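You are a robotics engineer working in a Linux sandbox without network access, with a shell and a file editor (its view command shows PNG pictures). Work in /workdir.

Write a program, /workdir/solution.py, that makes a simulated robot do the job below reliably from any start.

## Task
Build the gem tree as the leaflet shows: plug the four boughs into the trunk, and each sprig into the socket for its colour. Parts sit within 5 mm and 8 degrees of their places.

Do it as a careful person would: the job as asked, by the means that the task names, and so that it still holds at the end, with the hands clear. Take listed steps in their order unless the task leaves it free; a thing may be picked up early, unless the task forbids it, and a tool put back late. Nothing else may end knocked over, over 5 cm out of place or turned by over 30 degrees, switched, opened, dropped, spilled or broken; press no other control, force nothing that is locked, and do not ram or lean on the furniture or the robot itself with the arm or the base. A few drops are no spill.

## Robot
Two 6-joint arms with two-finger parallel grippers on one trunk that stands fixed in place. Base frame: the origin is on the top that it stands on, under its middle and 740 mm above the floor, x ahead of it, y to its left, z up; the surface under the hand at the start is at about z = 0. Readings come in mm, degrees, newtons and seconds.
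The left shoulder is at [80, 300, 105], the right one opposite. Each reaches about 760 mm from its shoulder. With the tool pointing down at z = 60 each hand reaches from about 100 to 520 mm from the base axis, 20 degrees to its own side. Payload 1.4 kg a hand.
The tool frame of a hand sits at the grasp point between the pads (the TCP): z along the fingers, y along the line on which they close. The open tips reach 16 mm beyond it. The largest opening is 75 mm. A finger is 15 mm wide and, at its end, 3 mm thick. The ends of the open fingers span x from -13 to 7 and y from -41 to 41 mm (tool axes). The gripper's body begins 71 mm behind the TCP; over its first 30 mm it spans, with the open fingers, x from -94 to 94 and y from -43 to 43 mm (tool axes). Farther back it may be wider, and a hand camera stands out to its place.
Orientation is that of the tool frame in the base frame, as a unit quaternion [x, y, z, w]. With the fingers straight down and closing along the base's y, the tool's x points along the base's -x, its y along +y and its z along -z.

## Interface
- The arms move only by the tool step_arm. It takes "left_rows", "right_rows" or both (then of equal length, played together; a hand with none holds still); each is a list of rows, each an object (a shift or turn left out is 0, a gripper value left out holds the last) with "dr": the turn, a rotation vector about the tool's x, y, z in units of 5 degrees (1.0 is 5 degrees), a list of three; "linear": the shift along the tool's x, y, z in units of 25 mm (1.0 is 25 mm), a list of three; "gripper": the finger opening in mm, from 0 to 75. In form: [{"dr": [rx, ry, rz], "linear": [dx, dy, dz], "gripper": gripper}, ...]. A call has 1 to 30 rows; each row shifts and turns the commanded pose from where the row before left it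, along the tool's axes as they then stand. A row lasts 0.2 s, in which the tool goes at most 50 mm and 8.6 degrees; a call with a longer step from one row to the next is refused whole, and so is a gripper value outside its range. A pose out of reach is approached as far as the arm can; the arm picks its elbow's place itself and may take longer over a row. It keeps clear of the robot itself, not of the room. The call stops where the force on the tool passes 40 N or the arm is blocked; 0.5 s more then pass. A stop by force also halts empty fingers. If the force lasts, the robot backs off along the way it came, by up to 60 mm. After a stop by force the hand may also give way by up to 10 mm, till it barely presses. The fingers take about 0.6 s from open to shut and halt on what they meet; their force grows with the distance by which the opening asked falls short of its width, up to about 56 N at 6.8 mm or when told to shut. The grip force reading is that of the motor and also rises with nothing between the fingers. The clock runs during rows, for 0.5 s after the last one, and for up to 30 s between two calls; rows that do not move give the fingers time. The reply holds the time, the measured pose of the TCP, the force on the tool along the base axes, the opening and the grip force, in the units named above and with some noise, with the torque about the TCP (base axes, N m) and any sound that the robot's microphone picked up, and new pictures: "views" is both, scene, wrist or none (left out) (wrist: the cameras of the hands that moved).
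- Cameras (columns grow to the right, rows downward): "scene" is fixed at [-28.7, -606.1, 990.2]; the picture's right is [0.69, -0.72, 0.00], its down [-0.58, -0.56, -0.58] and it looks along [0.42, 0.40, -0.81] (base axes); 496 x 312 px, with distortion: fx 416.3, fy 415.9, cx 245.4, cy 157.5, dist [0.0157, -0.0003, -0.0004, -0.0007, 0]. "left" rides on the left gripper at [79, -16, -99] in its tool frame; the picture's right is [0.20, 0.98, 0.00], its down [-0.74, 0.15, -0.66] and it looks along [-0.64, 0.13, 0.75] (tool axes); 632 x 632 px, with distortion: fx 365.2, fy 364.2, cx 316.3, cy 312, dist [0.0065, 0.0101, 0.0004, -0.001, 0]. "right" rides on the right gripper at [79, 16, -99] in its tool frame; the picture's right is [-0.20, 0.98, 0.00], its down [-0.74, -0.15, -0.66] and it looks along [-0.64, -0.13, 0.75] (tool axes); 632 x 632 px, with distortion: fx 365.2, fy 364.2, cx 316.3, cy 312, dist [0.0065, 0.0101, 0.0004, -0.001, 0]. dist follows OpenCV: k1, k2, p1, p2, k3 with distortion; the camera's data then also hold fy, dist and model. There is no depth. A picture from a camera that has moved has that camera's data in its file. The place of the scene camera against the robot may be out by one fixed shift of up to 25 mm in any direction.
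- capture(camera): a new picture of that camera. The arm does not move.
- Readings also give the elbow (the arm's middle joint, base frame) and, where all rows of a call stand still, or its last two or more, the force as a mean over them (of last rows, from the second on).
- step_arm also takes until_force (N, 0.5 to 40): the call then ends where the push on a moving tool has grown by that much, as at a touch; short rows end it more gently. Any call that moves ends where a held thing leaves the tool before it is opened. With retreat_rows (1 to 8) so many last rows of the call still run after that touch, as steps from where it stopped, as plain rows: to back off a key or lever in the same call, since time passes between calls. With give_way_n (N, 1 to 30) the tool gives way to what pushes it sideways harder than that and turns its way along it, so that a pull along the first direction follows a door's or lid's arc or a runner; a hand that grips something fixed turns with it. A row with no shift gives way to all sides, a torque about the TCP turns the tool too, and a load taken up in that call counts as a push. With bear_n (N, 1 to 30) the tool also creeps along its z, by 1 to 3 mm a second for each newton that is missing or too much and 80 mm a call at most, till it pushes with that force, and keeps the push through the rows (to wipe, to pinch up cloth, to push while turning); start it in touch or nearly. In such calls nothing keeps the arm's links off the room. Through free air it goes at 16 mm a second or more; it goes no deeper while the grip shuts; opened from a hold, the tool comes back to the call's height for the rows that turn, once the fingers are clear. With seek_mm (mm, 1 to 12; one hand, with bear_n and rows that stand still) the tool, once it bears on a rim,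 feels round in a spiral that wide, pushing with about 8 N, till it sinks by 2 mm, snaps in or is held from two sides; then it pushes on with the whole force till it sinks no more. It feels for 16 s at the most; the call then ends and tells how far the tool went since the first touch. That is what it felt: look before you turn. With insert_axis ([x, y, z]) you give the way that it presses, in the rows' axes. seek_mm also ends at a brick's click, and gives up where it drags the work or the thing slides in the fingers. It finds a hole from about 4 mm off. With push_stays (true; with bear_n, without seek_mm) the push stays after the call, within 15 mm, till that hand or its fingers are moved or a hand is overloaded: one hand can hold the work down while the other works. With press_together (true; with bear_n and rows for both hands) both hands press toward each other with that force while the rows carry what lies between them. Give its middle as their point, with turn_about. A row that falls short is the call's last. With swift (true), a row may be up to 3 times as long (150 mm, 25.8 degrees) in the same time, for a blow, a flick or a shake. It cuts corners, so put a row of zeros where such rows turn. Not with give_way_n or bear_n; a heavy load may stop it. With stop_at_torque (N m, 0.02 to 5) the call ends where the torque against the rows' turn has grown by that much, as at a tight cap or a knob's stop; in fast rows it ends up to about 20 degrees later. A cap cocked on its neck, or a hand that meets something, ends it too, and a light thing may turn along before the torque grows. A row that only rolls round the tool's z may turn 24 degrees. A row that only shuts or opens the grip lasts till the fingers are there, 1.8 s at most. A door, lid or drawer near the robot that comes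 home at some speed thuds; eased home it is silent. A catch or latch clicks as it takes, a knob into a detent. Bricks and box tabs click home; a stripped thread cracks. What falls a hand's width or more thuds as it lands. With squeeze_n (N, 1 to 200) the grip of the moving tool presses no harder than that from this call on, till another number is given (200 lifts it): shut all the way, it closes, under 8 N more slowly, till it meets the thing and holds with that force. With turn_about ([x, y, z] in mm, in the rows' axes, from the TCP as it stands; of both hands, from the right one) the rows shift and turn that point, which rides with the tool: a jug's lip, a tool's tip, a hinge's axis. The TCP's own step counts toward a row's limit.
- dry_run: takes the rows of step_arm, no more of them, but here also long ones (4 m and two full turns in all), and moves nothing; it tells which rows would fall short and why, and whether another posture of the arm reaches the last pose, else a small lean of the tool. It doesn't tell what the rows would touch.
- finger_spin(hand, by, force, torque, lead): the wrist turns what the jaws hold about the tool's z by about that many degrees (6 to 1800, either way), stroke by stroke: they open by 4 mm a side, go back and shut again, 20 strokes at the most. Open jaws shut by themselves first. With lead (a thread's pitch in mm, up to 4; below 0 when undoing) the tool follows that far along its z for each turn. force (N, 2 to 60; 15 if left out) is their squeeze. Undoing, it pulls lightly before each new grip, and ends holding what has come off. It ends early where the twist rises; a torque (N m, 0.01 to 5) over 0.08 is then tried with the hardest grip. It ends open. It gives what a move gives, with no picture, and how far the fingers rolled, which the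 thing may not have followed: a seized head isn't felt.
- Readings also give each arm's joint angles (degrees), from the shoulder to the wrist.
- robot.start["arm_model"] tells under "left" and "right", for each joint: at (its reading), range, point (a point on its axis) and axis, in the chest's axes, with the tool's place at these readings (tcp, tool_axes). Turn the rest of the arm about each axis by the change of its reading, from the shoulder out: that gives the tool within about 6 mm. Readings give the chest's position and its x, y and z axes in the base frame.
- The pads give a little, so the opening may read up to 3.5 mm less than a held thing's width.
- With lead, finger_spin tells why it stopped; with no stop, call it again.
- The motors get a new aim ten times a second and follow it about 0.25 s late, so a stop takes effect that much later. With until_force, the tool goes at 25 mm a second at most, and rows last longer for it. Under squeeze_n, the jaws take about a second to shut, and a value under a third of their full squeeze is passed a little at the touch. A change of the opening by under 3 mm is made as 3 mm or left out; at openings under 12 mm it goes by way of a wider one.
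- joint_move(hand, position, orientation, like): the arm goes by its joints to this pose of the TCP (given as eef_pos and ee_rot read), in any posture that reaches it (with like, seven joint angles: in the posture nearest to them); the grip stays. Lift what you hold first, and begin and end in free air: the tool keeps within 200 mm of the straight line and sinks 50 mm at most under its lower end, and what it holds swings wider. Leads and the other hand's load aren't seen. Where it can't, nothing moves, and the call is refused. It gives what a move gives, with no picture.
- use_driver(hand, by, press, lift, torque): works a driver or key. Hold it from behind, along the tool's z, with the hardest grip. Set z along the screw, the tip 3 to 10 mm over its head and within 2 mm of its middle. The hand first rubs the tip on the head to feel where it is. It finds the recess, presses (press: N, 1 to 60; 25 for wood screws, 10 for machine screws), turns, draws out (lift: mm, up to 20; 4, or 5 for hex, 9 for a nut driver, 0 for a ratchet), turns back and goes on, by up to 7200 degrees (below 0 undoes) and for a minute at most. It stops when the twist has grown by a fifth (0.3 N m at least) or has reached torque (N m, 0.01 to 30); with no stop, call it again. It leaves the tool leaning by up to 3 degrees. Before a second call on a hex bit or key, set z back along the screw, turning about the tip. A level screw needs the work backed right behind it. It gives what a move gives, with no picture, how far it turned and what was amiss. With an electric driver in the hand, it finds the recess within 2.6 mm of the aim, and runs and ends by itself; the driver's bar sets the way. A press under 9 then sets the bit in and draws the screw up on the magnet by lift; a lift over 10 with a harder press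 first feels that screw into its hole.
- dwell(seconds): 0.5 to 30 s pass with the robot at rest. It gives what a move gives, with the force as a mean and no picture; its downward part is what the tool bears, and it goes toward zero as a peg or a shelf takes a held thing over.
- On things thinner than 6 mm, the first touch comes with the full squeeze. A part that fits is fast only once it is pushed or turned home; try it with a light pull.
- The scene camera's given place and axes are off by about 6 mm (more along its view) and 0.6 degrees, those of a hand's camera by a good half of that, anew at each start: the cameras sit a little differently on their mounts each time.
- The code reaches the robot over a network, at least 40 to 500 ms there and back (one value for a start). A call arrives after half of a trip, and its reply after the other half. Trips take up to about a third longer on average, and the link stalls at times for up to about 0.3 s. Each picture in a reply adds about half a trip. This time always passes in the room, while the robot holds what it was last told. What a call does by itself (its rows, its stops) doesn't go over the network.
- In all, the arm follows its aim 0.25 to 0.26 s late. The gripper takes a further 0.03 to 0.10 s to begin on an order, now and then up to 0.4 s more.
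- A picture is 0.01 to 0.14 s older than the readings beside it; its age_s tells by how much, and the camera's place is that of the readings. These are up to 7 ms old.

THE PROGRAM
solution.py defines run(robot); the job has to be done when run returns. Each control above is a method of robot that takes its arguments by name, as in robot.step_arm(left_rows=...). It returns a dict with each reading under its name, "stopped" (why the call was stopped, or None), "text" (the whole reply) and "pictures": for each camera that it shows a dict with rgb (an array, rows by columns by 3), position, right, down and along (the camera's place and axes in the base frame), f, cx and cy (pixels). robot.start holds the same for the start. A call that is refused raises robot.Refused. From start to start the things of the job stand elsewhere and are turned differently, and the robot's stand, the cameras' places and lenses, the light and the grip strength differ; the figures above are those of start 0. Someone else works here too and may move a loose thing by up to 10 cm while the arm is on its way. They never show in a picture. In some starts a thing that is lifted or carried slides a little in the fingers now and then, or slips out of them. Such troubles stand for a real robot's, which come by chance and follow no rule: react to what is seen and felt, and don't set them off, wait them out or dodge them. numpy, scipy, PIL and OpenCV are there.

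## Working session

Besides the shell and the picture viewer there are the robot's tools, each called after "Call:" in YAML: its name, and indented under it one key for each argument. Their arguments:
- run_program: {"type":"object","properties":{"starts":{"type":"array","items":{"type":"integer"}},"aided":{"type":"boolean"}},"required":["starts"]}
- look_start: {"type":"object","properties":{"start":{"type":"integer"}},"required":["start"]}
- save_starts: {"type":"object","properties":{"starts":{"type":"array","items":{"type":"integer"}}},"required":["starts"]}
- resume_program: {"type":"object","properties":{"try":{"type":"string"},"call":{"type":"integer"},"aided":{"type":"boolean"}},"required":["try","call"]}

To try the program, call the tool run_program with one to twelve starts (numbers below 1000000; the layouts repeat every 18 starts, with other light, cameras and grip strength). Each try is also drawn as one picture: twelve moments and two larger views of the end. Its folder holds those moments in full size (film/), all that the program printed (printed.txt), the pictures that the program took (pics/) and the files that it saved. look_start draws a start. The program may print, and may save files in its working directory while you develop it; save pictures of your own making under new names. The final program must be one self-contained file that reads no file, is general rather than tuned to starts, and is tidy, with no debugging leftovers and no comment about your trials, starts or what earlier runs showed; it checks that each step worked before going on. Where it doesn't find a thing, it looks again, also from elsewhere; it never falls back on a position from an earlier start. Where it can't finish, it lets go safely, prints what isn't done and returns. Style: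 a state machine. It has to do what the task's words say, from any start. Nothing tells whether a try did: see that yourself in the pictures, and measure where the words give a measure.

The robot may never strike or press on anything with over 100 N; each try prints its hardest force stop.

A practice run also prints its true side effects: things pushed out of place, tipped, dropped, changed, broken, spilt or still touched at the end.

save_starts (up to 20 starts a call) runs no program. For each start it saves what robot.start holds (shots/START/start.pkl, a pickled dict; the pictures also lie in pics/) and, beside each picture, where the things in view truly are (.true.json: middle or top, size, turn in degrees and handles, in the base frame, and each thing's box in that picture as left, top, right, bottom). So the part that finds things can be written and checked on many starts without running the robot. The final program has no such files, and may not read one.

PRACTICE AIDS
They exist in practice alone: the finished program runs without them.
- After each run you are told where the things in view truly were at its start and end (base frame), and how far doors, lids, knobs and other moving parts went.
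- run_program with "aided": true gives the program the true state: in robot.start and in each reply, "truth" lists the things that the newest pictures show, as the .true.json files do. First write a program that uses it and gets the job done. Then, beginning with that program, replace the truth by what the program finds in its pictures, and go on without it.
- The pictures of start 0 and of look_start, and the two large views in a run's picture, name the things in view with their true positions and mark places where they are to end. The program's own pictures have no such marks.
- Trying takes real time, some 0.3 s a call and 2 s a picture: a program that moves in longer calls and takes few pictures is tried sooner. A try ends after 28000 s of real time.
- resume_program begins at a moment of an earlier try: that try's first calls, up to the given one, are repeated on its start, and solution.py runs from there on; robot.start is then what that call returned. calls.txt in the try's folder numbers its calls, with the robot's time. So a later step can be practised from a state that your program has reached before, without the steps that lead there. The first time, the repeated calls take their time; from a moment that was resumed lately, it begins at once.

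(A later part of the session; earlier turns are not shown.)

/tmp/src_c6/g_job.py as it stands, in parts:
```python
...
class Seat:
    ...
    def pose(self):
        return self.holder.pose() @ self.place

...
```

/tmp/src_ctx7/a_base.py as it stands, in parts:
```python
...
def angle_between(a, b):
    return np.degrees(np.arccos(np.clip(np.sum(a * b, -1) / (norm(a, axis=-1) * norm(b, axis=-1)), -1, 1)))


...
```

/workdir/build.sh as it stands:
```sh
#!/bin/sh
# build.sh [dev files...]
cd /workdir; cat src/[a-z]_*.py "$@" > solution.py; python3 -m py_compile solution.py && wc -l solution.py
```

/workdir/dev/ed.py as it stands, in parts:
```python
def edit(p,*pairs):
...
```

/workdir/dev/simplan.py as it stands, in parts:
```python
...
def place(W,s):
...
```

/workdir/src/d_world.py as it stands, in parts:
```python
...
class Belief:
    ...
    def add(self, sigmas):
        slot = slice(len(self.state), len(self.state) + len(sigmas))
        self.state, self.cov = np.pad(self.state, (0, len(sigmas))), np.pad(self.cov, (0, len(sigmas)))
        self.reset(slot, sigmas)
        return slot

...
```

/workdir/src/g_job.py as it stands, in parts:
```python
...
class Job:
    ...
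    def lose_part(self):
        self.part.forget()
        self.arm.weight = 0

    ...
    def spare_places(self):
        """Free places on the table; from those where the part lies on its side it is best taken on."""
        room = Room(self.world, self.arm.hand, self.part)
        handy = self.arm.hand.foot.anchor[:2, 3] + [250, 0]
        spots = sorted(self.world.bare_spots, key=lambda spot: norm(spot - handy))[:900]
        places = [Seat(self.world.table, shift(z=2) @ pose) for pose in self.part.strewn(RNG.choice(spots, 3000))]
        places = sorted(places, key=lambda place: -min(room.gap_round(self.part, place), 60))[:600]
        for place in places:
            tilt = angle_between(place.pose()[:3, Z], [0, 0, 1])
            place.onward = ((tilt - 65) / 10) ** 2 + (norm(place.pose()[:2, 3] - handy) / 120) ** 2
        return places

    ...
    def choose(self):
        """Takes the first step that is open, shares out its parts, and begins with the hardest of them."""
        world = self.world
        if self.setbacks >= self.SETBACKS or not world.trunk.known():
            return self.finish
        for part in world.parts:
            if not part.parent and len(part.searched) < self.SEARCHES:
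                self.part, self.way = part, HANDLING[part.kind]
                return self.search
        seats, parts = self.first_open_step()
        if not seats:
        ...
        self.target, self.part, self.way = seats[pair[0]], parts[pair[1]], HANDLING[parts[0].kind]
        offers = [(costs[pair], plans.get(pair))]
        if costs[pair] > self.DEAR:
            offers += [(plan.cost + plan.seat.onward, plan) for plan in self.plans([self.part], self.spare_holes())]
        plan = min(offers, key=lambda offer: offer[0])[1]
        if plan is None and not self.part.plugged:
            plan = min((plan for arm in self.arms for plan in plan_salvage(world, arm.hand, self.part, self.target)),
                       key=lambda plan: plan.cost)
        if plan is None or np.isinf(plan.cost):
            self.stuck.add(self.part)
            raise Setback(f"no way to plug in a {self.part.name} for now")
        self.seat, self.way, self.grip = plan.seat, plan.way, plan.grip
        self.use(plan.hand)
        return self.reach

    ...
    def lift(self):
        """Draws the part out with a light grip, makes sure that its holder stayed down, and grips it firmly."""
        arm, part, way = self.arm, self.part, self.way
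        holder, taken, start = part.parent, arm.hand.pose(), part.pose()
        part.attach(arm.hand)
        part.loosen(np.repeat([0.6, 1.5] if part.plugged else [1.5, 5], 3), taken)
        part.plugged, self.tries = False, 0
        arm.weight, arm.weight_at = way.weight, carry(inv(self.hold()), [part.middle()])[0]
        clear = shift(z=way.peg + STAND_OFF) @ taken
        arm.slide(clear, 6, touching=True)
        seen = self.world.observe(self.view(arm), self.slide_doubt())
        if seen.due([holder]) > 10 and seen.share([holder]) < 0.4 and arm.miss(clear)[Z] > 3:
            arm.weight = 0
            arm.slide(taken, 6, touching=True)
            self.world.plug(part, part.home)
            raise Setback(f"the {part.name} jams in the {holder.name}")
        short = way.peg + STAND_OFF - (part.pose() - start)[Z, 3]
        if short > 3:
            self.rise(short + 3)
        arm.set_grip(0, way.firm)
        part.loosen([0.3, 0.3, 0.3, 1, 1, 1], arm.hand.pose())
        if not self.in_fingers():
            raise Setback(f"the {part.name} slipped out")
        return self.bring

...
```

```bash
cd /workdir; cat dev/ed.py dev/simall.sh dev/few.py dev/slip1.py; sed -n 1,80p dev/log.py; python3 - <<'E'
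import sys; sys.path.insert(0,'dev')
from ed import edit
edit('src/g_job.py',
("""        if plan is None or np.isinf(plan.cost):
            self.stuck.add(self.part)
""","""        if plan is None or np.isinf(plan.cost):
            if self.part.plugged or len(self.part.searched) > self.SEARCHES / 2:
                self.stuck.add(self.part)
            else:
                self.lose_part()
"""),
("""        part.plugged, self.tries = False, 0
""","""        part.plugged, part.searched, self.tries = False, [], 0
"""),
("""            tilt = angle_between(place.pose()[:3, Z], [0, 0, 1])
            place.onward = ((tilt - 65) / 10) ** 2 + (norm(place.pose()[:2, 3] - handy) / 120) ** 2
""","""            tilt, spot = angle_between(place.pose()[:3, Z], [0, 0, 1]), place.pose()[:3, 3]
            place.onward = ((tilt - 65) / 10) ** 2 + (norm(spot[:2] - handy) / 120) ** 2
            place.onward += 8 * np.exp(-self.world.clutter(spot[None])[0] / 50)
"""),
('''        """Free places on the table; from those where the part lies on its side it is best taken on."""''',
 '''        """Free places on the table; the part is best taken on where it lies on its side, far from the clutter."""'''),
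('''        """Takes the first step that is open, shares out its parts, and begins with the hardest of them."""''',
 '''        """Takes the first step that is open, shares out its parts, and begins with the hardest of them.
        A fallen part that offers no grip may have been seen wrongly, and is looked at anew."""'''),
)
E
grep -n "searched" src/*.py
```

```text
def edit(p,*pairs):
    p='/workdir/'+p;s=open(p).read()
    for a,b in pairs:
        if isinstance(a,tuple):
            i=s.index(a[0]);j=s.index(a[1],i) if a[1] else len(s);s=s[:i]+b+s[j:]
        else:
            assert s.count(a)==1,(p,a,s.count(a));s=s.replace(a,b)
    open(p,'w').write(s)
cd /workdir/dev; export OMP_NUM_THREADS=1 OPENBLAS_NUM_THREADS=1; (timeout 570 python3 simplan.py 0 1 2 3 4 5 6 7 8 > /tmp/a.txt 2>&1 &  timeout 570 python3 simplan.py 9 10 11 12 13 14 15 16 17 > /tmp/b.txt 2>&1; wait); cat /tmp/a.txt /tmp/b.txt | cut -c1-330
Job.SETBACKS=20


_i2=Job.__init__
def _i3(self,robot):
    _i2(self,robot);self.rs=np.random.default_rng(int(abs(robot.start['left_eef_pos'][0])*10+7));self.n_carry=0
    self.slip_at=set([int(self.rs.integers(1,5))]*int(self.rs.random()<0.4)+list(self.rs.choice(np.arange(5,18),2,replace=False)));L('SLIPS AT',self.slip_at)
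Job.__init__=_i3
_lf=Job.lift
def lift(self): self.n_carry+=1;return _lf(self)
Job.lift=lift
_tr=Job.travel
def _travel(self,arm,goal):
    if arm is self.arm and self.holding() and STATE[0]=='bring' and self.n_carry in self.slip_at:
        self.slip_at.discard(self.n_carry)
        corners=np.vstack([arm.hand.joints(),Room(self.world,arm.hand).route(goal,max(arm.opening,arm.grip),self.load(arm))])
        path=np.vstack([np.linspace(a,b,2+int(abs(b-a).max()))[1:] for a,b in zip(corners,corners[1:])])
        k=int(len(path)*self.rs.uniform(0,0.5))
        if k>2: arm.follow(path[:k])
        L('  SETBACK DROP',self.part.name,self.part.pose()[:3,3],'pic',_p.n)
        arm.set_grip(self.way.approach+5)
        raise Setback('emulated slip')
    _tr(self,arm,goal)
Job.travel=_travel
Job.SETBACKS=30


import pickle,time
np.set_printoptions(precision=1,suppress=True,linewidth=200)
LOG=open('log.txt','w');T0=time.time();JOB=[]
def L(*a): print(*a,file=LOG,flush=True)
def _snap(W): return dict(belief=W.belief.save(),things=[(None if t.parent is None else 'table' if t.parent is W.table else t.parent.name if isinstance(t.parent,Hand) else W.things.index(t.parent),t.anchor,t.plugged,t.sort) for t in W.things],readings={n:h.reading for n,h in W.hands.items()},casts={n:list(h.eye.casts) for n,h in W.hands.items()})
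_init=Job.__init__
def _i(self,robot): _init(self,robot);JOB.append(self)
Job.__init__=_i
_pic=Job.view
def _p(j,self):
    v=_pic(j,self);_p.n=v.n=getattr(_p,'n',0)+1;p=dict(self.reply['pictures'][self.name]);p['rgb']=cv2.imencode('.png',np.ascontiguousarray(p['rgb']))[1]
    pickle.dump(dict(hand=self.name,pic=p,reading=self.hand.reading,t=self.reply['t'],snap=_snap(j.world),part=j.world.things.index(j.part) if j.part else None,truth=self.reply.get('truth')),open(f'shot{_p.n:03d}.pkl','wb'));return v
Job.view=_p
def _td(self):
    moves = self.part.point_moves(self.peg_end(), self.seat.holder)[:2]
    return np.sqrt(np.trace(moves @ self.world.belief.cov @ moves.T))
Job.tip_doubt=_td
_obs=World.observe
def _o(self,view,doubts=None):
    j=JOB[0];st=[t.pose() if t.known() else None for t in self.things];a=_obs(self,view,doubts);p=j.part
    pickle.dump(dict(snap=_snap(self)),open(f'after{view.n:03d}.pkl','wb'))
    x=f'   pic {view.n}{view.hand.name[0]} all {a.share(self.things):.2f}/{a.due(self.things):.0f}'+''.join(f' MISSING {t.name}' for t in a.missing)
    x+=''.join(f' MOVED {t.name} {difference(s,t.pose()):.0f}' for t,s in zip(self.things,st) if s is not None and t.known() and t in self.bases+[p] and difference(s,t.pose())>4)
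    if p and p.known():
        x+=f' part {a.share([p]):.2f}/{a.due([p]):.0f}'
        if j.holding() or j.seat.part is p:
            o=j.seat.offset(p);x+=f' holder {a.share([j.seat.holder]):.2f}/{a.due([j.seat.holder]):.0f} tip {carry(o,[(0,0,-j.way.peg)])[0]} rot {to_vector(turn(Z,-heading(o)*(p.kind=="sprig"))@o)[3:]}'
            if j.holding() and j.grip is not None: x+=f' slid {to_vector(inv(j.grip)@j.hold())} doubt {j.tip_doubt():.2f}'
        elif j.grip is not None: x+=f' off {to_vector(inv(p.pose()@j.grip)@j.arm.hand.pose())}'
    L(x);return a
World.observe=_o
_sl=Arm.slide
def _s(self,goal,*a,**k):
    _sl(self,goal,*a,**k);L('     slide miss',self.miss(goal),'F',np.array(self.reply[self.name+'_force']))
Arm.slide=_s
_st=Arm.stir
def _str(self,*a,**k):
    t=JOB[0].tip();_st(self,*a,**k);L('     stir',t,'->',JOB[0].tip())
Arm.stir=_str
_send=Arm.send;MOVES=[]
def _sd(self,aims,*a,**k):
    j0=self.joints.copy()
    try: _send(self,aims,*a,**k)
    finally:
        MOVES.append(dict(hand=self.name,aims=np.array(aims),before=j0,after=self.joints.copy(),lag=self.lag.state.copy(),text=self.reply['text'] if self.reply['stopped'] or 'short' in self.reply['text'] else '',force=self.reply[self.name+'_force'],state=STATE[0],t=self.reply['t']));pickle.dump(MOVES,open('moves.pkl','wb'))
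Arm.send=_sd;STATE=['']
def _wrap(f):
    def g(self):
        STATE[0]=f.__name__
        L(f'{f.__name__} t={self.arm.reply["t"]:.0f} real={time.time()-T0:.0f} {self.arm.name} open {self.arm.opening}'+(f' {self.part.name} grip {self.grip[:3,3]} tilt {180-angle_between(self.grip[:3,2],np.eye(3)[2]):.0f} {"" if self.seat.sort else "SPARE"}' if f.__name__=='reach' else ''))
        if f.__name__=='choose': pickle.dump(self.world.clutter.distances.astype(np.float32),open('clutter.pkl','wb'))
        try: return f(self)
        except Setback as e: L('  SETBACK',e);raise
    g.__name__=f.__name__;return g
for _n in 'survey study_trunk choose reach grasp lift bring hover align enter push_home release recover resume finish search inspect put_back lay_down'.split():
    if hasattr(Job,_n): setattr(Job,_n,_wrap(getattr(Job,_n)))
src/b_parts.py:36:TABLE_CORNERS = np.array([[-50, -850], [720, 600]])  # of the stretch that is searched
src/d_world.py:99:        self.beads, self.plugged, self.home, self.searched = beads(shape), False, None, []
src/d_world.py:523:        """Makes a new guess at where a part lies, on the stretches of the table that haven't been searched closely."""
src/d_world.py:525:        fresh = cdist(poses[:, :2, 3], part.searched).min(1) > 90
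src/g_job.py:371:            if not part.parent and len(part.searched) < self.SEARCHES:
src/g_job.py:394:            if self.part.plugged or len(self.part.searched) > self.SEARCHES / 2:
src/g_job.py:433:        part.plugged, part.searched, self.tries = False, [], 0
src/g_job.py:576:        part.searched.append(guess[:2, 3])
```

```bash
cd /workdir; ./build.sh; awk 'length>120' solution.py | head; timeout 575 sh dev/simall.sh | tail -22 | cut -c1-200
```

```text
2150 solution.py
0  r12(4) r7(6) r6(6) r5(4) r3(4) r3(4) r3(4) r3(5) r8(5) r7(4) r3(4) r3(4) r3(3) r2(3) r7(8) r4(4) r2(3) 43
1  r7(4) r6(6) r6(4) r3(4) r4(3) r3(4) r2(4) r2(4) r7(4) r3(4) r3(3) r3(5) r2(3) r2(4) l5(inf) r4(8) r2(4) 43
2  r13(4) r7(5) r7(4) r4(3) l4(4) r4(4) r4(4) l3(4) l8(5) r6(4) l5(3) r4(3) l3(3) l3(4) r12(4) l4(3) l3(3) 48
3  r6(5) r7S(7) r8(6) r6(4) r3(3) l3(4) r4(4) r4(5) l2(4) l7(4) r6(4) l4(3) r4(3) l2(3) l2(3) r12(4) l4(3) l3(3) 52
4  r9T(4) r12TS(14) l5(4) r6(3) r3(4) l4(4) r4(4) r4(5) l3(4) l8(5) r6(4) l4(3) r4(3) l2(3) l3(3) r13(4) l4(3) l3(3) 53
5  r8(8) r7(8) r9(6) r4(4) r3(7) r2(9) r2(4) r2(4) r6(4) r4(8) r2(5) r3(4) r1(4) r2(8) r4(5) r3(4) r1(5) 42
6  r11(8) r6(7) r4(6) r4(5) r3(13) r3(9) r2(4) r2(5) r6(4) r3(11) r2(6) r2(7) r2(6) r2(7) r7(6) r4(5) r1(6) 35
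7  r9(5) r6(5) r7(4) r3(4) l4(4) r3(5) l3(4) l2(4) l7(4) r5(4) l4(3) l4(3) r3(3) l2(4) r10(5) l4(3) l2(3) 42
8  r6(5) r13TS(20)(inf) r4(7) r5(4) r3(3) r4(4) r4(4) l3(4) l2(4) r9(5) l4(4) l3(3) l3(3) l2(3) l2(3) l9(4) r6(3) l2(3) 41
9  r8(5) r6(5) r6(5) r3(3) l4(4) r4(5) l3(4) r3(4) r9(6) l5(4) l5(3) r4(5) r4(3) r4(4) r12(4) r5(3) r4(3) 44
10  r8(8) r5(7) r4(6) r4(5) r3(4) r2(4) r2(8) r2(7) r7(4) r3(10) r3(5) r2(6) r2(5) r1(5) r8(5) r3(4) r2(5) 34
11  r13(8) r5(8) r6(6) r4(5) r3(8) r2(11) r2(5) r2(5) r6(4) r4(12) r6(5) r3(5) r2(8) r3(5) r4(5) r3(6) r1(6) 35
12  r5(4) r6S(8) r8(7) r7(4) r4(3) l5(3) r5(4) l2(4) l2(5) r7(4) l5(4) l4(3) l4(3) l2(3) l2(3) l14(3) l4(4) l2(3) 53
13  r13(4) r7(5) r6(5) r5(3) r4(5) l3(4) r3(5) l3(4) r7(4) l4(4) l7(3) l4(3) r2(3) l2(3) r7(3) r5(3) r3(3) 58
14  r13(5) r6(5) r6(5) r3(3) r4(3) r3(4) r3(5) r2(5) r7(7) l6(4) r3(4) r4(3) r3(3) r3(3) r6(4) r4(3) r2(4) 46
15  r8(6) r6(5) r6(5) r2(4) r4(4) r4(4) r3(5) r2(4) l6(4) r6(4) r4(3) r4(3) r4(3) r2(3) r7(4) l5(inf) r3(3) 53
16  r7(7) r6(5) r5(4) r3(4) r4(5) r3(6) l3(4) l3(4) r8(7) l4(4) l4(4) l4(3) r3(3) l2(3) r6(4) r5(4) r3(3) 40
17  r7(5) r6(6) r5(4) r3(3) r3(3) r3(3) r2(5) r2(5) r6(6) r5(4) r5(3) r3(4) r3(3) r3(4) r8(4) r4(4) r2(3) 39
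```

```bash
cd /workdir; grep -n "self.lose_part()" src/g_job.py; ./build.sh dev/log.py dev/slip1.py; df -h /workdir | tail -1
```

```text
100:        self.lose_part()
183:            self.lose_part()
397:                self.lose_part()
550:                self.lose_part()
604:                self.lose_part()
618:                self.lose_part()
2232 solution.py
/dev/vda        252G   28G   54G  35% /
```

Call:
run_program:
  starts: [227,81,243,248,251,255]

```text
start 227: the program ran to its end; ended at 2162 s after 855 calls; force stops 0; side effects: tumbler barrel was pushed out of place; picture: runs/027_start227/film.png
truly, at the start (base frame, mm): copper trunk on its stone middle [339.0, -415.0, 100.0], turned -91.0 degrees; long copper bough middle [165.0, -721.0, 36.0], turned -65.0 degrees; long copper bough middle [313.0, -651.0, 36.0], turned -65.0 degrees; short copper bough middle [388.0, -618.0, 37.0], turned 115.0 degrees; yellow citrine sprig middle [228.0, -125.0, 36.0], turned -71.0 degrees; purple amethyst sprig middle [113.0, -165.0, 36.0], turned -71.0 degrees; green aventurine sprig middle [286.0, -105.0, 36.0], turned -71.0 degrees; green aventurine sprig middle [190.0, -201.0, 36.0], turned -71.0 degrees; purple amethyst sprig middle [324.0, -28.0, 36.0], turned -71.0 degrees; green aventurine sprig middle [151.0, -88.0, 36.0], turned -71.0 degrees; green aventurine sprig middle [248.0, -181.0, 36.0], turned -71.0 degrees; red garnet sprig middle [344.0, -85.0, 36.0], turned -71.0 degrees; orange carnelian sprig middle [132.0, -221.0, 36.0], turned -71.0 degrees; orange carnelian sprig middle [266.0, -48.0, 36.0], turned -71.0 degrees; red garnet sprig middle [171.0, -145.0, 36.0], turned -71.0 degrees; orange carnelian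 sprig middle [209.0, -68.0, 36.0], turned -71.0 degrees
truly, at the end (base frame, mm): copper trunk on its stone middle [339.0, -415.0, 100.0], turned -91.0 degrees; long copper bough middle [339.0, -339.0, 110.0], turned 89.0 degrees; long copper bough middle [336.0, -486.0, 110.0], turned -91.0 degrees; short copper bough middle [272.0, -411.0, 153.0], turned 179.0 degrees; short copper bough middle [402.0, -414.0, 153.0], turned -1.0 degrees; yellow citrine sprig middle [337.0, -413.0, 215.0], turned -131.0 degrees; purple amethyst sprig middle [340.0, -288.0, 146.0], turned -122.0 degrees; green aventurine sprig middle [368.0, -492.0, 157.0], turned -161.0 degrees; green aventurine sprig middle [307.0, -333.0, 157.0], turned -41.0 degrees; purple amethyst sprig middle [335.0, -537.0, 146.0], turned 129.0 degrees; green aventurine sprig middle [304.0, -491.0, 157.0], turned 179.0 degrees; green aventurine sprig middle [371.0, -334.0, 157.0], turned -7.0 degrees; red garnet sprig middle [230.0, -410.0, 191.0], turned -122.0 degrees; orange carnelian sprig middle [274.0, -442.0, 202.0], turned -92.0 degrees; orange carnelian sprig middle [401.0, -383.0, 202.0], turned -3.0 degrees; red garnet sprig middle [445.0, -415.0, 191.0], turned -102.0 degrees
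bring: emulated slip
enter: the green sprig stands on the rim
bring: emulated slip
grasp: the fingers aren't at the orange sprig
grasp: the fingers aren't at the orange sprig
grasp: the fingers aren't at the orange sprig
grasp: the fingers aren't at the orange sprig
The gem tree is built.

start 81: the program ran to its end; ended at 1849 s after 774 calls; force stops 0; side effects: none; picture: runs/027_start81/film.png
truly, at the start (base frame, mm): copper trunk on its stone middle [401.0, -120.0, 100.0], turned -72.0 degrees; long copper bough middle [265.0, -404.0, 36.0], turned -84.0 degrees; long copper bough middle [428.0, -387.0, 36.0], turned -84.0 degrees; short copper bough middle [347.0, -398.0, 37.0], turned 96.0 degrees; short copper bough middle [510.0, -380.0, 37.0], turned 96.0 degrees; yellow citrine sprig middle [316.0, 163.0, 36.0], turned -116.0 degrees; purple amethyst sprig middle [207.0, 216.0, 36.0], turned -116.0 degrees; green aventurine sprig middle [371.0, 136.0, 36.0], turned -116.0 degrees; green aventurine sprig middle [235.0, 136.0, 36.0], turned -116.0 degrees; purple amethyst sprig middle [452.0, 163.0, 36.0], turned -116.0 degrees; green aventurine sprig middle [288.0, 243.0, 36.0], turned -116.0 degrees; green aventurine sprig middle [290.0, 109.0, 36.0], turned -116.0 degrees; red garnet sprig middle [426.0, 109.0, 36.0], turned -116.0 degrees; orange carnelian sprig middle [180.0, 163.0, 36.0], turned -116.0 degrees; orange carnelian sprig middle [398.0, 189.0, 36.0], turned -116.0 degrees; red garnet sprig middle [262.0, 189.0, 36.0], turned -116.0 degrees
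truly, at the end (base frame, mm): copper trunk on its stone middle [315.0, -133.0, 100.0], turned -73.0 degrees; long copper bough middle [290.0, -61.0, 110.0], turned 107.0 degrees; long copper bough middle [333.0, -201.0, 110.0], turned -73.0 degrees; short copper bough middle [250.0, -150.0, 153.0], turned -163.0 degrees; short copper bough middle [374.0, -112.0, 153.0], turned 17.0 degrees; yellow citrine sprig middle [312.0, -131.0, 215.0], turned -142.0 degrees; purple amethyst sprig middle [349.0, -250.0, 146.0], turned -164.0 degrees; green aventurine sprig middle [305.0, -216.0, 157.0], turned -144.0 degrees; green aventurine sprig middle [258.0, -65.0, 157.0], turned -113.0 degrees; purple amethyst sprig middle [275.0, -12.0, 146.0], turned 148.0 degrees; green aventurine sprig middle [319.0, -46.0, 157.0], turned -173.0 degrees; green aventurine sprig middle [366.0, -197.0, 157.0], turned -142.0 degrees; red garnet sprig middle [415.0, -100.0, 191.0], turned -142.0 degrees; orange carnelian sprig middle [381.0, -142.0, 202.0], turned -166.0 degrees; orange carnelian sprig middle [363.0, -83.0, 202.0], turned -130.0 degrees; red garnet sprig middle [209.0, -162.0, 191.0], turned -114.0 degrees
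bring: emulated slip
lay_down: the left arm stopped: out of reach
lay_down: the left arm stopped: out of reach
lay_down: the left arm stopped: out of reach
lay_down: the left arm stopped: out of reach
lay_down: the left arm stopped: out of reach
lay_down: the left arm stopped: out of reach
lay_down: the left arm stopped: out of reach
lay_down: the left arm stopped: out of reach
The gem tree is built.

start 243: the program ran to its end; ended at 2655 s after 960 calls; force stops 0; side effects: none; picture: runs/027_start243/film.png
truly, at the start (base frame, mm): copper trunk on its stone middle [401.0, -120.0, 100.0], turned -72.0 degrees; long copper bough middle [265.0, -404.0, 36.0], turned -84.0 degrees; long copper bough middle [428.0, -387.0, 36.0], turned -84.0 degrees; short copper bough middle [347.0, -398.0, 37.0], turned 96.0 degrees; short copper bough middle [510.0, -380.0, 37.0], turned 96.0 degrees; yellow citrine sprig middle [316.0, 163.0, 36.0], turned -116.0 degrees; purple amethyst sprig middle [207.0, 216.0, 36.0], turned -116.0 degrees; green aventurine sprig middle [371.0, 136.0, 36.0], turned -116.0 degrees; green aventurine sprig middle [235.0, 136.0, 36.0], turned -116.0 degrees; purple amethyst sprig middle [452.0, 163.0, 36.0], turned -116.0 degrees; green aventurine sprig middle [288.0, 243.0, 36.0], turned -116.0 degrees; green aventurine sprig middle [290.0, 109.0, 36.0], turned -116.0 degrees; red garnet sprig middle [426.0, 109.0, 36.0], turned -116.0 degrees; orange carnelian sprig middle [180.0, 163.0, 36.0], turned -116.0 degrees; orange carnelian sprig middle [398.0, 189.0, 36.0], turned -116.0 degrees; red garnet sprig middle [262.0, 189.0, 36.0], turned -116.0 degrees
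truly, at the end (base frame, mm): copper trunk on its stone middle [401.0, -120.0, 100.0], turned -72.0 degrees; long copper bough middle [376.0, -49.0, 110.0], turned 108.0 degrees; long copper bough middle [422.0, -187.0, 110.0], turned -72.0 degrees; short copper bough middle [337.0, -138.0, 153.0], turned -162.0 degrees; short copper bough middle [460.0, -98.0, 153.0], turned 18.0 degrees; yellow citrine sprig middle [399.0, -118.0, 215.0], turned -145.0 degrees; purple amethyst sprig middle [439.0, -236.0, 146.0], turned -172.0 degrees; green aventurine sprig middle [404.0, -33.0, 157.0], turned -92.0 degrees; green aventurine sprig middle [455.0, -182.0, 157.0], turned -141.0 degrees; purple amethyst sprig middle [359.0, 0.0, 146.0], turned 149.0 degrees; green aventurine sprig middle [142.0, 384.0, 14.0], turned -104.0 degrees; green aventurine sprig middle [344.0, -53.0, 157.0], turned -111.0 degrees; red garnet sprig middle [501.0, -84.0, 191.0], turned -132.0 degrees; orange carnelian sprig middle [349.0, -167.0, 202.0], turned -169.0 degrees; orange carnelian sprig middle [329.0, -108.0, 202.0], turned -41.0 degrees; red garnet sprig middle [296.0, -152.0, 191.0], turned -115.0 degrees
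bring: emulated slip
bring: emulated slip
Not done: green sprig

start 248: the program ran to its end; ended at 1764 s after 783 calls; force stops 0; side effects: none; picture: runs/027_start248/film.png
truly, at the start (base frame, mm): copper trunk on its stone middle [392.0, -194.0, 100.0], turned -79.0 degrees; long copper bough middle [215.0, -438.0, 36.0], turned -111.0 degrees; long copper bough middle [368.0, -496.0, 36.0], turned -111.0 degrees; short copper bough middle [291.0, -469.0, 37.0], turned 69.0 degrees; short copper bough middle [444.0, -526.0, 37.0], turned 69.0 degrees; yellow citrine sprig middle [266.0, 82.0, 36.0], turned -76.0 degrees; purple amethyst sprig middle [147.0, 53.0, 36.0], turned -76.0 degrees; green aventurine sprig middle [325.0, 96.0, 36.0], turned -76.0 degrees; green aventurine sprig middle [221.0, 9.0, 36.0], turned -76.0 degrees; purple amethyst sprig middle [370.0, 169.0, 36.0], turned -76.0 degrees; green aventurine sprig middle [192.0, 126.0, 36.0], turned -76.0 degrees; green aventurine sprig middle [280.0, 23.0, 36.0], turned -76.0 degrees; red garnet sprig middle [384.0, 111.0, 36.0], turned -76.0 degrees; orange carnelian sprig middle [162.0, -5.0, 36.0], turned -76.0 degrees; orange carnelian sprig middle [311.0, 154.0, 36.0], turned -76.0 degrees; red garnet sprig middle [207.0, 67.0, 36.0], turned -76.0 degrees
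truly, at the end (base frame, mm): copper trunk on its stone middle [392.0, -194.0, 100.0], turned -79.0 degrees; long copper bough middle [376.0, -120.0, 110.0], turned 101.0 degrees; long copper bough middle [403.0, -264.0, 110.0], turned -79.0 degrees; short copper bough middle [453.0, -180.0, 153.0], turned 11.0 degrees; short copper bough middle [326.0, -204.0, 153.0], turned -169.0 degrees; yellow citrine sprig middle [389.0, -192.0, 215.0], turned -118.0 degrees; purple amethyst sprig middle [413.0, -314.0, 146.0], turned -149.0 degrees; green aventurine sprig middle [343.0, -120.0, 157.0], turned -99.0 degrees; green aventurine sprig middle [436.0, -263.0, 157.0], turned -150.0 degrees; purple amethyst sprig middle [366.0, -69.0, 146.0], turned -119.0 degrees; green aventurine sprig middle [373.0, -275.0, 157.0], turned -135.0 degrees; green aventurine sprig middle [406.0, -108.0, 157.0], turned 14.0 degrees; red garnet sprig middle [284.0, -212.0, 191.0], turned -121.0 degrees; orange carnelian sprig middle [446.0, -150.0, 202.0], turned -139.0 degrees; orange carnelian sprig middle [457.0, -211.0, 202.0], turned -139.0 degrees; red garnet sprig middle [495.0, -172.0, 191.0], turned -109.0 degrees
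bring: emulated slip
bring: emulated slip
grasp: the fingers aren't at the green sprig
bring: emulated slip
search: no place to look from
The gem tree is built.

start 251: the program ran to its end; ended at 1948 s after 773 calls; force stops 0; side effects: none; picture: runs/027_start251/film.png
truly, at the start (base frame, mm): copper trunk on its stone middle [347.0, -204.0, 100.0], turned -82.0 degrees; long copper bough middle [153.0, -405.0, 36.0], turned -96.0 degrees; long copper bough middle [316.0, -422.0, 36.0], turned -96.0 degrees; short copper bough middle [235.0, -416.0, 37.0], turned 84.0 degrees; short copper bough middle [398.0, -433.0, 37.0], turned 84.0 degrees; yellow citrine sprig middle [230.0, 18.0, 36.0], turned -104.0 degrees; purple amethyst sprig middle [111.0, 47.0, 36.0], turned -104.0 degrees; green aventurine sprig middle [289.0, 3.0, 36.0], turned -104.0 degrees; green aventurine sprig middle [156.0, -26.0, 36.0], turned -104.0 degrees; purple amethyst sprig middle [362.0, 47.0, 36.0], turned -104.0 degrees; green aventurine sprig middle [185.0, 91.0, 36.0], turned -104.0 degrees; green aventurine sprig middle [215.0, -40.0, 36.0], turned -104.0 degrees; red garnet sprig middle [348.0, -11.0, 36.0], turned -104.0 degrees; orange carnelian sprig middle [97.0, -11.0, 36.0], turned -104.0 degrees; orange carnelian sprig middle [303.0, 62.0, 36.0], turned -104.0 degrees; red garnet sprig middle [170.0, 32.0, 36.0], turned -104.0 degrees
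truly, at the end (base frame, mm): copper trunk on its stone middle [348.0, -203.0, 100.0], turned -82.0 degrees; long copper bough middle [335.0, -128.0, 110.0], turned 98.0 degrees; long copper bough middle [356.0, -273.0, 110.0], turned -82.0 degrees; short copper bough middle [281.0, -210.0, 153.0], turned -172.0 degrees; short copper bough middle [410.0, -192.0, 153.0], turned 8.0 degrees; yellow citrine sprig middle [346.0, -201.0, 215.0], turned -143.0 degrees; purple amethyst sprig middle [363.0, -324.0, 146.0], turned 48.0 degrees; green aventurine sprig middle [366.0, -118.0, 157.0], turned -111.0 degrees; green aventurine sprig middle [389.0, -274.0, 157.0], turned -147.0 degrees; purple amethyst sprig middle [328.0, -77.0, 146.0], turned -122.0 degrees; green aventurine sprig middle [325.0, -283.0, 157.0], turned 136.0 degrees; green aventurine sprig middle [303.0, -127.0, 157.0], turned -117.0 degrees; red garnet sprig middle [239.0, -216.0, 191.0], turned -72.0 degrees; orange carnelian sprig middle [279.0, -179.0, 202.0], turned -174.0 degrees; orange carnelian sprig middle [403.0, -161.0, 202.0], turned -153.0 degrees; red garnet sprig middle [452.0, -186.0, 191.0], turned 138.0 degrees
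bring: emulated slip
bring: emulated slip
grasp: the right arm stopped: out of reach
lay_down: the right arm stopped: out of reach
lay_down: the right arm stopped: out of reach
lay_down: the right arm stopped: out of reach
lay_down: the right arm stopped: out of reach
lay_down: the right arm stopped: out of reach
grasp: the fingers aren't at the orange sprig
grasp: the fingers aren't at the orange sprig
grasp: the right arm can't go straight on
The gem tree is built.

start 255: the program ran to its end; ended at 1583 s after 725 calls; force stops 0; side effects: none; picture: runs/027_start255/film.png
truly, at the start (base frame, mm): copper trunk on its stone middle [384.0, -27.0, 100.0], turned -103.0 degrees; long copper bough middle [203.0, -271.0, 36.0], turned -89.0 degrees; long copper bough middle [367.0, -269.0, 36.0], turned -89.0 degrees; short copper bough middle [285.0, -272.0, 37.0], turned 91.0 degrees; short copper bough middle [449.0, -270.0, 37.0], turned 91.0 degrees; yellow citrine sprig middle [278.0, 215.0, 36.0], turned -92.0 degrees; purple amethyst sprig middle [156.0, 220.0, 36.0], turned -92.0 degrees; green aventurine sprig middle [339.0, 212.0, 36.0], turned -92.0 degrees; green aventurine sprig middle [215.0, 157.0, 36.0], turned -92.0 degrees; purple amethyst sprig middle [402.0, 270.0, 36.0], turned -92.0 degrees; green aventurine sprig middle [219.0, 277.0, 36.0], turned -92.0 degrees; green aventurine sprig middle [276.0, 155.0, 36.0], turned -92.0 degrees; red garnet sprig middle [400.0, 210.0, 36.0], turned -92.0 degrees; orange carnelian sprig middle [154.0, 160.0, 36.0], turned -92.0 degrees; orange carnelian sprig middle [341.0, 272.0, 36.0], turned -92.0 degrees; red garnet sprig middle [217.0, 217.0, 36.0], turned -92.0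 degrees
truly, at the end (base frame, mm): copper trunk on its stone middle [384.0, -27.0, 100.0], turned -103.0 degrees; long copper bough middle [366.0, -95.0, 110.0], turned -103.0 degrees; long copper bough middle [399.0, 48.0, 110.0], turned 77.0 degrees; short copper bough middle [445.0, -38.0, 153.0], turned -13.0 degrees; short copper bough middle [319.0, -9.0, 153.0], turned 167.0 degrees; yellow citrine sprig middle [383.0, -24.0, 215.0], turned -122.0 degrees; purple amethyst sprig middle [355.0, -145.0, 146.0], turned -143.0 degrees; green aventurine sprig middle [431.0, 46.0, 157.0], turned -82.0 degrees; green aventurine sprig middle [396.0, -108.0, 157.0], turned -122.0 degrees; purple amethyst sprig middle [410.0, 98.0, 146.0], turned -102.0 degrees; green aventurine sprig middle [369.0, 60.0, 157.0], turned -143.0 degrees; green aventurine sprig middle [334.0, -94.0, 157.0], turned -121.0 degrees; red garnet sprig middle [278.0, 0.0, 191.0], turned -71.0 degrees; orange carnelian sprig middle [437.0, -68.0, 202.0], turned -123.0 degrees; orange carnelian sprig middle [314.0, -40.0, 202.0], turned -143.0 degrees; red garnet sprig middle [487.0, -48.0, 191.0], turned -134.0 degrees
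bring: emulated slip
bring: emulated slip
enter: the orange sprig stands on the rim
The gem tree is built.
```

```bash
cd /workdir; grep -n "SETBACK" runs/027_start227/log.txt | cut -c1-160; cat runs/027_start227/printed.txt | tail -8 | cut -c1-300; echo; grep -n "SETBACK" runs/027_start243/log.txt | cut -c1-160; grep -n -E "^(search|lay_down|put_back|inspect)" runs/027_start243/log.txt | cut -c1-100
```

```text
199:  SETBACK DROP green sprig [ 291.1 -216.   116.6] pic 82
200:  SETBACK emulated slip
372:  SETBACK the green sprig stands on the rim
560:  SETBACK DROP orange sprig [337.2 -40.7  99.2] pic 209
561:  SETBACK emulated slip
576:  SETBACK the fingers aren't at the orange sprig
586:  SETBACK the fingers aren't at the orange sprig
596:  SETBACK the fingers aren't at the orange sprig
606:  SETBACK the fingers aren't at the orange sprig
bring: emulated slip
enter: the green sprig stands on the rim
bring: emulated slip
grasp: the fingers aren't at the orange sprig
grasp: the fingers aren't at the orange sprig
grasp: the fingers aren't at the orange sprig
grasp: the fingers aren't at the orange sprig
The gem tree is built.

250:  SETBACK DROP green sprig [313.9 219.7 104.2] pic 98
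251:  SETBACK emulated slip
530:  SETBACK DROP orange sprig [421.1 176.4  73.8] pic 239
531:  SETBACK emulated slip
255:search t=689 real=700 left open 47.0
270:search t=827 real=788 left open 47.0
285:search t=958 real=868 left open 47.0
300:search t=1107 real=958 left open 47.0
315:search t=1268 real=1059 left open 47.0
330:search t=1403 real=1140 left open 47.0
535:search t=1952 real=1615 left open 46.7
551:put_back t=2006 real=1663 left open 8.7
553:lay_down t=2006 real=1667 left open 8.7
556:search t=2023 real=1683 left open 21.8
811:inspect t=2622 real=2378 right open 47.6
```

View /workdir/runs/027_start227/film.png

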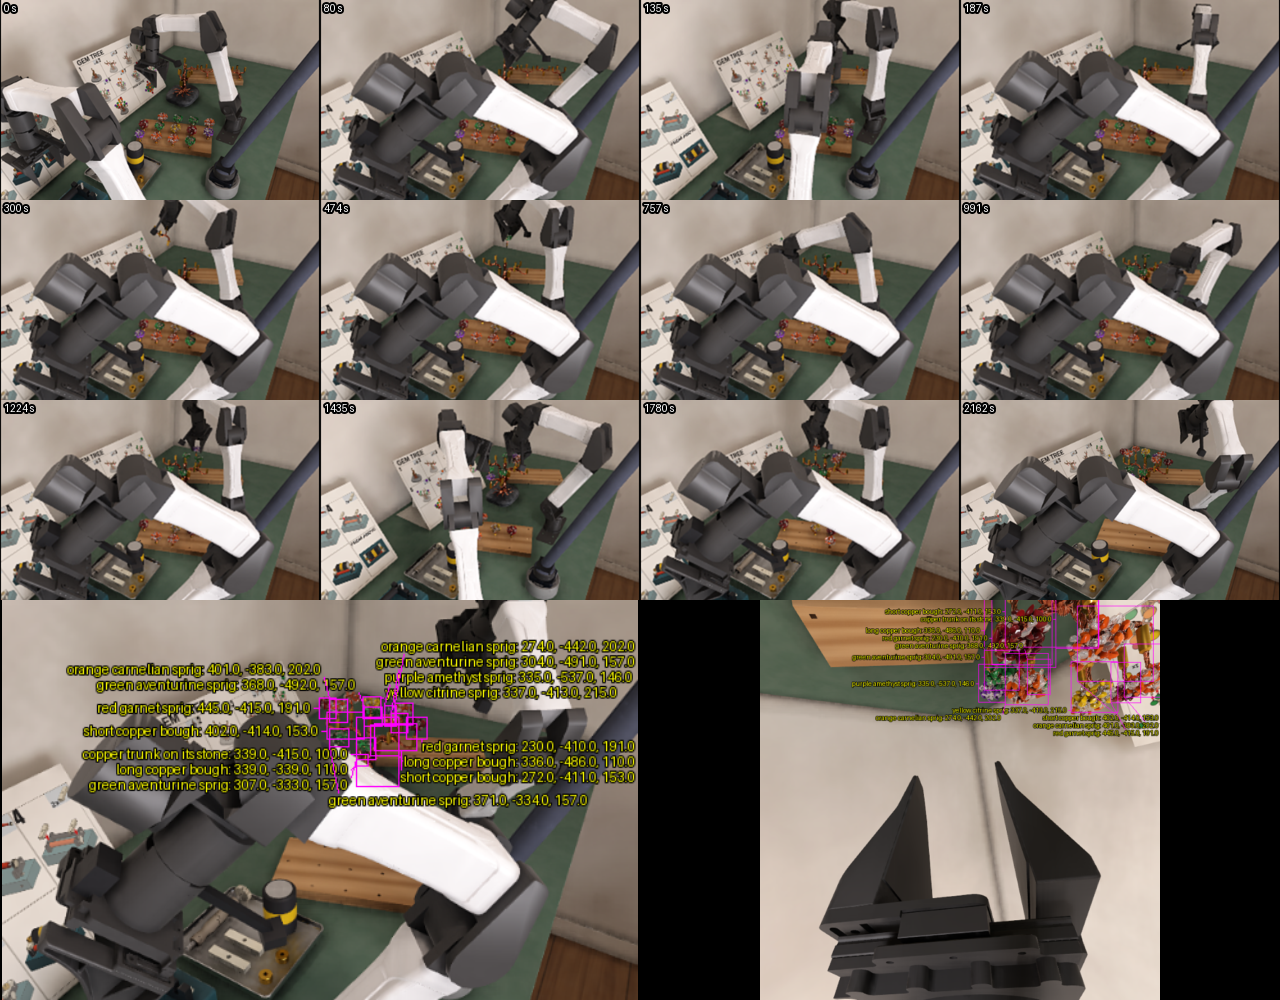

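```bash
cd /workdir; sed -n 560,650p runs/027_start227/log.txt | cut -c1-190
```

```text
  SETBACK DROP orange sprig [337.2 -40.7  99.2] pic 209
  SETBACK emulated slip
recover t=1480 real=1488 right open 58.1
resume t=1486 real=1491 right open 47.2
choose t=1486 real=1491 right open 47.2
search t=1486 real=1491 right open 47.2
   pic 210r all 0.95/78
   pic 211r all 0.86/265
   pic 212r all 0.96/124
choose t=1508 real=1507 right open 47.2
reach t=1508 real=1517 right open 47.2 orange sprig grip [-0.  0. 32.] tilt 78 
   pic 213r all 0.91/147 part 0.80/49 off [ 26.9  15.9 -60.2   0.2   0.5  -0.2]
grasp t=1525 real=1525 right open 53.2
     slide miss [ 0.9  0.6 -0.7] F [-2.  -0.6 -0.5]
     slide miss [  4.1   7.  -17.7] F [-2.7 -6.5 13.5]
   pic 214r all 0.92/136 part 0.87/69 off [  0.4   0.6 -23.6   1.1   0.4  -0.3]
  SETBACK the fingers aren't at the orange sprig
recover t=1531 real=1533 right open 53.5
resume t=1535 real=1539 right open 53.2
choose t=1535 real=1539 right open 53.2
reach t=1535 real=1550 right open 53.2 orange sprig grip [ 0.  0. 32.] tilt 72 
   pic 215r all 0.91/116 part 0.79/47 off [ 32.3  14.5 -56.7   0.2   0.9   0.3]
grasp t=1548 real=1556 right open 53.2
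     slide miss [ 0.4 -0.  -0.4] F [-0.8 -0.9 -0.4]
     slide miss [  1.6   6.5 -17.5] F [ 0.  -5.8 11.8]
   pic 216r all 0.90/134 part 0.83/69 off [ -0.1   0.3 -23.1   0.3   0.3   0.5]
  SETBACK the fingers aren't at the orange sprig
recover t=1554 real=1563 right open 53.2
resume t=1559 real=1571 right open 53.2
choose t=1559 real=1571 right open 53.2
reach t=1559 real=1585 right open 53.2 orange sprig grip [-0.  0. 32.] tilt 72 
   pic 217r all 0.87/123 part 0.77/49 off [ 29.9  16.  -56.6  -0.4   0.1   0.2]
grasp t=1572 real=1591 right open 53.2
     slide miss [ 0.7  0.8 -0.3] F [-1.5  0.4 -0.3]
     slide miss [  1.8   6.3 -17.3] F [ 0.  -5.2 11.7]
   pic 218r all 0.94/128 part 0.91/67 off [ -0.3   0.1 -23.3  -0.4  -0.2   0.4]
  SETBACK the fingers aren't at the orange sprig
recover t=1578 real=1599 right open 53.2
resume t=1582 real=1606 right open 53.2
choose t=1582 real=1606 right open 53.2
reach t=1582 real=1617 right open 53.2 orange sprig grip [-0. -0. 32.] tilt 66 
   pic 219r all 0.91/141 part 0.79/47 off [ 32.5  13.2 -56.9  -0.8   0.5  -0.4]
grasp t=1596 real=1625 right open 53.2
     slide miss [ 0.2 -0.6 -0.9] F [-1.8 -1.4  0.1]
     slide miss [ -1.5   4.7 -18.7] F [ 0.5 -3.5 10.1]
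   pic 220r all 0.83/128 part 0.76/63 off [ -2.1   1.4 -24.   -1.4  -0.3   0. ]
  SETBACK the fingers aren't at the orange sprig
recover t=1602 real=1633 right open 53.2
resume t=1607 real=1640 right open 53.2
choose t=1607 real=1640 right open 53.2
reach t=1602 real=1658 left open 74.9 orange sprig grip [ 0.  0. 32.] tilt 35 
   pic 221l all 0.91/205 part 0.78/37 off [ 21.4 -19.3 -47.5  -0.3  -0.2   0.2]
grasp t=1632 real=1663 left open 52.8
     slide miss [ 1.5  1.7 -0.2] F [-0.2  0.2  1.1]
     slide miss [-0.7 -0.8 -5.8] F [ 2.7 -0.9  5.8]
   pic 222l all 0.96/170 part 0.96/49 off [ 1.9 -2.3 -8.4 -2.8  1.4 -0.6]
     slide miss [ 1.  -1.8 -7.6] F [0.7 0.3 5.9]
     slide miss [ 1.4 -1.6 -7. ] F [1.3 0.9 6.8]
     slide miss [ 1.4 -1.5 -7. ] F [1.2 1.1 8.1]
lift t=1650 real=1694 left open 44.1
     slide miss [ 0.4 -0.5 11.9] F [ 0.2  0.9 -0.8]
   pic 223l all 0.95/199 MOVED orange sprig 5 part 0.94/50 holder 0.00/0 tip [-144.1  370.4 -174.9] rot [-61.1   3.5  -0. ] slid [ 3.3  0.7 -6.6 -2.   1.6  3.8] doubt 0.79
bring t=1658 real=1704 left open 40.9
put_back t=1658 real=1704 left open 40.9
bring t=1658 real=1708 left open 40.9
   pic 224l all 0.91/301 part 0.97/47 holder 0.96/166 tip [-2.   2.9 51.8] rot [-0.8  0.7  0. ] slid [ 3.1  0.9 -6.1 -1.8  1.6  2.6] doubt 1.44
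hover t=1669 real=1721 left open 40.9
   pic 225l all 0.89/269 part 0.94/44 holder 0.98/136 tip [-3.3 -0.7 22.5] rot [-0.5 -0.3  0. ] slid [ 3.4  0.8 -6.5 -1.8  1.1  3.4] doubt 1.29
   pic 226r all 0.94/243 MOVED orange sprig 5 part 0.85/32 holder 0.96/184 tip [-3.5 -3.7 19.2] rot [-1.5  0.2 -0. ] slid [  5.7   0.6 -10.7  -1.4  -0.    4.1] doubt 0.27
align t=1684 real=1736 left open 40.9
     slide miss [1.  1.1 2.6] F [ 0.1 -1.5  0.2]
     slide miss [0.7 0.8 2.3] F [-0.4 -0.7 -0.4]
     slide miss [ 0.8 -0.4  2.4] F [ 0.7 -0.6 -0.5]
     slide miss [ 0.8 -0.4  2.6] F [ 0.4 -0.6 -0.4]
     slide miss [ 0.6 -0.5  2.2] F [-0.3 -1.8 -0.6]
     slide miss [ 1.3 -0.2  2.1] F [-0.2 -0.6  0.5]
   pic 227l all 0.89/255 part 0.90/48 holder 0.98/123 tip [-0.5  1.8  0.6] rot [-0.8  0.5 -0. ] slid [  6.    0.7 -10.9  -1.2  -0.5   4.1] doubt 0.46
   pic 228r all 0.94/238 part 0.90/30 holder 0.95/181 tip [-0.6  1.4  0.5] rot [-0.8  0.5  0. ] slid [  6.1   0.5 -11.2  -1.6  -0.5   3.6] doubt 0.25
     slide miss [ 0.  -0.2  2.4] F [-0.1 -2.   0. ]
     slide miss [0.1 0.3 1. ] F [ 0.1 -0.5 -0.4]
   pic 229l all 0.92/267 part 0.97/50 holder 0.99/130 tip [-0.1 -0.4  2.9] rot [0. 0. 0.] slid [  6.1   0.2 -11.2  -2.6  -0.4   2.3] doubt 0.41
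   pic 230r all 0.95/238 part 0.94/30 holder 0.96/181 tip [-0.1 -0.6  2.6] rot [-0.1 -0.  -0. ] slid [  6.3   0.2 -11.5  -2.3  -0.5   2.7] doubt 0.23
enter t=1704 real=1765 left open 40.6
     slide miss [-0.1  1.2 -6.1] F [0.5 1.4 4.4]
   pic 231l all 0.90/255 part 0.88/48 holder 0.98/119 tip [ 0.  -1.8 -1.7] rot [ 0.1  0.2 -0. ] slid [  6.2  -0.3 -11.9  -3.7  -1.    0.4] doubt 0.44
   pic 232r all 0.95/232 part 0.93/28 holder 0.96/177 tip [ 0.1 -0.4 -1.4] rot [-0.8  0.6  0. ] slid [  6.3  -0.1 -11.2  -3.3  -2.    1.2] doubt 0.25
     stir [ 0.1 -0.4 -0.6] -> [ 0.1  4.1 -7.3]
     slide miss [ 0.3 -1.8  2.2] F [-0.2 -0.9 -0.1]
push_home t=1717 real=1786 left open 40.6
     slide miss [ 0.6 -1.9  1.6] F [ 0.3 -0.7  1. ]
     slide miss [ 0.8 -0.4 -3.2] F [-0.5  0.9  4.3]
```

```bash
cd /workdir; sed -n 250,345p runs/027_start243/log.txt | cut -c1-110 | awk '{printf "%s |", $0; if (NR%3==0) print ""}'; cat dev/show.py
```

```text
  SETBACK DROP green sprig [313.9 219.7 104.2] pic 98 |  SETBACK emulated slip |recover t=683 real=697 left open 58.3 |
resume t=689 real=700 left open 47.0 |choose t=689 real=700 left open 47.0 |search t=689 real=700 left open 47.0 |
   pic 99l all 0.87/422 |   pic 100l all 0.89/309 |   pic 101l all 0.90/388 |
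   pic 102r all 0.00/0 |   pic 103r all 0.83/5 |   pic 104l all 0.98/43 |
   pic 105r all 0.96/186 |   pic 106l all 0.94/95 |   pic 107l all 0.93/520 |
   pic 108r all 0.83/119 |   pic 109r all 0.92/495 |   pic 110r all 0.88/33 |
   pic 111l all 0.86/77 |choose t=827 real=788 left open 47.0 |search t=827 real=788 left open 47.0 |
   pic 112l all 0.86/101 |   pic 113l all 0.90/264 |   pic 114l all 0.94/540 |
   pic 115r all 0.00/0 |   pic 116r all 0.75/3 |   pic 117l all 0.96/52 |
   pic 118r all 0.93/260 |   pic 119l all 0.94/92 |   pic 120l all 0.93/541 |
   pic 121r all 0.85/100 |   pic 122r all 0.89/510 |   pic 123r all 0.85/29 |
   pic 124l all 0.84/103 |choose t=958 real=868 left open 47.0 |search t=958 real=868 left open 47.0 |
   pic 125r all 0.00/0 |   pic 126r all 0.00/0 |   pic 127r all 0.00/0 |
   pic 128r all 0.00/0 |   pic 129r all 0.00/0 |   pic 130l all 0.98/45 |
   pic 131r all 0.96/265 |   pic 132l all 0.94/62 |   pic 133l all 0.92/511 |
   pic 134r all 0.85/111 |   pic 135l all 0.89/324 |   pic 136r all 0.85/107 |
   pic 137l all 0.94/116 |choose t=1107 real=958 left open 47.0 |search t=1107 real=958 left open 47.0 |
   pic 138r all 0.92/52 |   pic 139r all 0.92/11 |   pic 140r all 0.92/69 |
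   pic 141r all 0.00/0 |   pic 142r all 0.00/0 |   pic 143l all 0.94/33 |
   pic 144r all 0.96/199 |   pic 145l all 0.94/78 |   pic 146r all 0.90/432 |
   pic 147r all 0.87/106 |   pic 148l all 0.89/318 |   pic 149r all 0.94/109 |
   pic 150l all 0.89/45 |choose t=1268 real=1059 left open 47.0 |search t=1268 real=1059 left open 47.0 |
   pic 151l all 0.92/48 |   pic 152l all 0.90/9 |   pic 153l all 0.92/226 |
   pic 154r all 0.00/0 |   pic 155r all 0.00/0 |   pic 156l all 0.98/56 |
   pic 157r all 0.96/254 |   pic 158l all 0.96/54 |   pic 159l all 0.92/527 |
   pic 160r all 0.86/91 |   pic 161r all 0.91/463 |   pic 162r all 0.88/25 |
   pic 163l all 0.72/100 |choose t=1403 real=1140 left open 47.0 |search t=1403 real=1140 left open 47.0 |
   pic 164l all 0.00/0 |   pic 165l all 0.00/0 |   pic 166l all 0.00/0 |
   pic 167r all 0.00/0 |   pic 168r all 0.00/0 |   pic 169l all 0.98/42 |
   pic 170r all 0.94/262 |   pic 171l all 0.98/41 |   pic 172l all 0.91/542 |
   pic 173r all 0.84/127 |   pic 174r all 0.94/469 |   pic 175r all 0.91/46 |
   pic 176l all 0.93/110 |choose t=1532 real=1212 left open 47.0 |reach t=1532 real=1214 left open 47.0 green sprig grip [-0.  0. 32.] tilt 24  |
from lib import *
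r=sys.argv[1];ims=[];crop=None;size=500;after=True;raw=False
for a in sys.argv[2:]:
    if a=='z': crop=(200,130,260);continue
    if a=='f': crop=None;continue
    if a=='b': after=not after;continue
    if a=='raw': raw=not raw;continue
    if a[0]=='s': size=int(a[1:]);continue
    W,v,p,s=moment(r,int(a),after);sk=Matcher(v,W.things).draw()
    if raw: sk.pixels=sk.pixels[:0]
    ims.append(draw(sk,crop,size,a,4))
sheet(ims,min(len(ims),1600//size))
```

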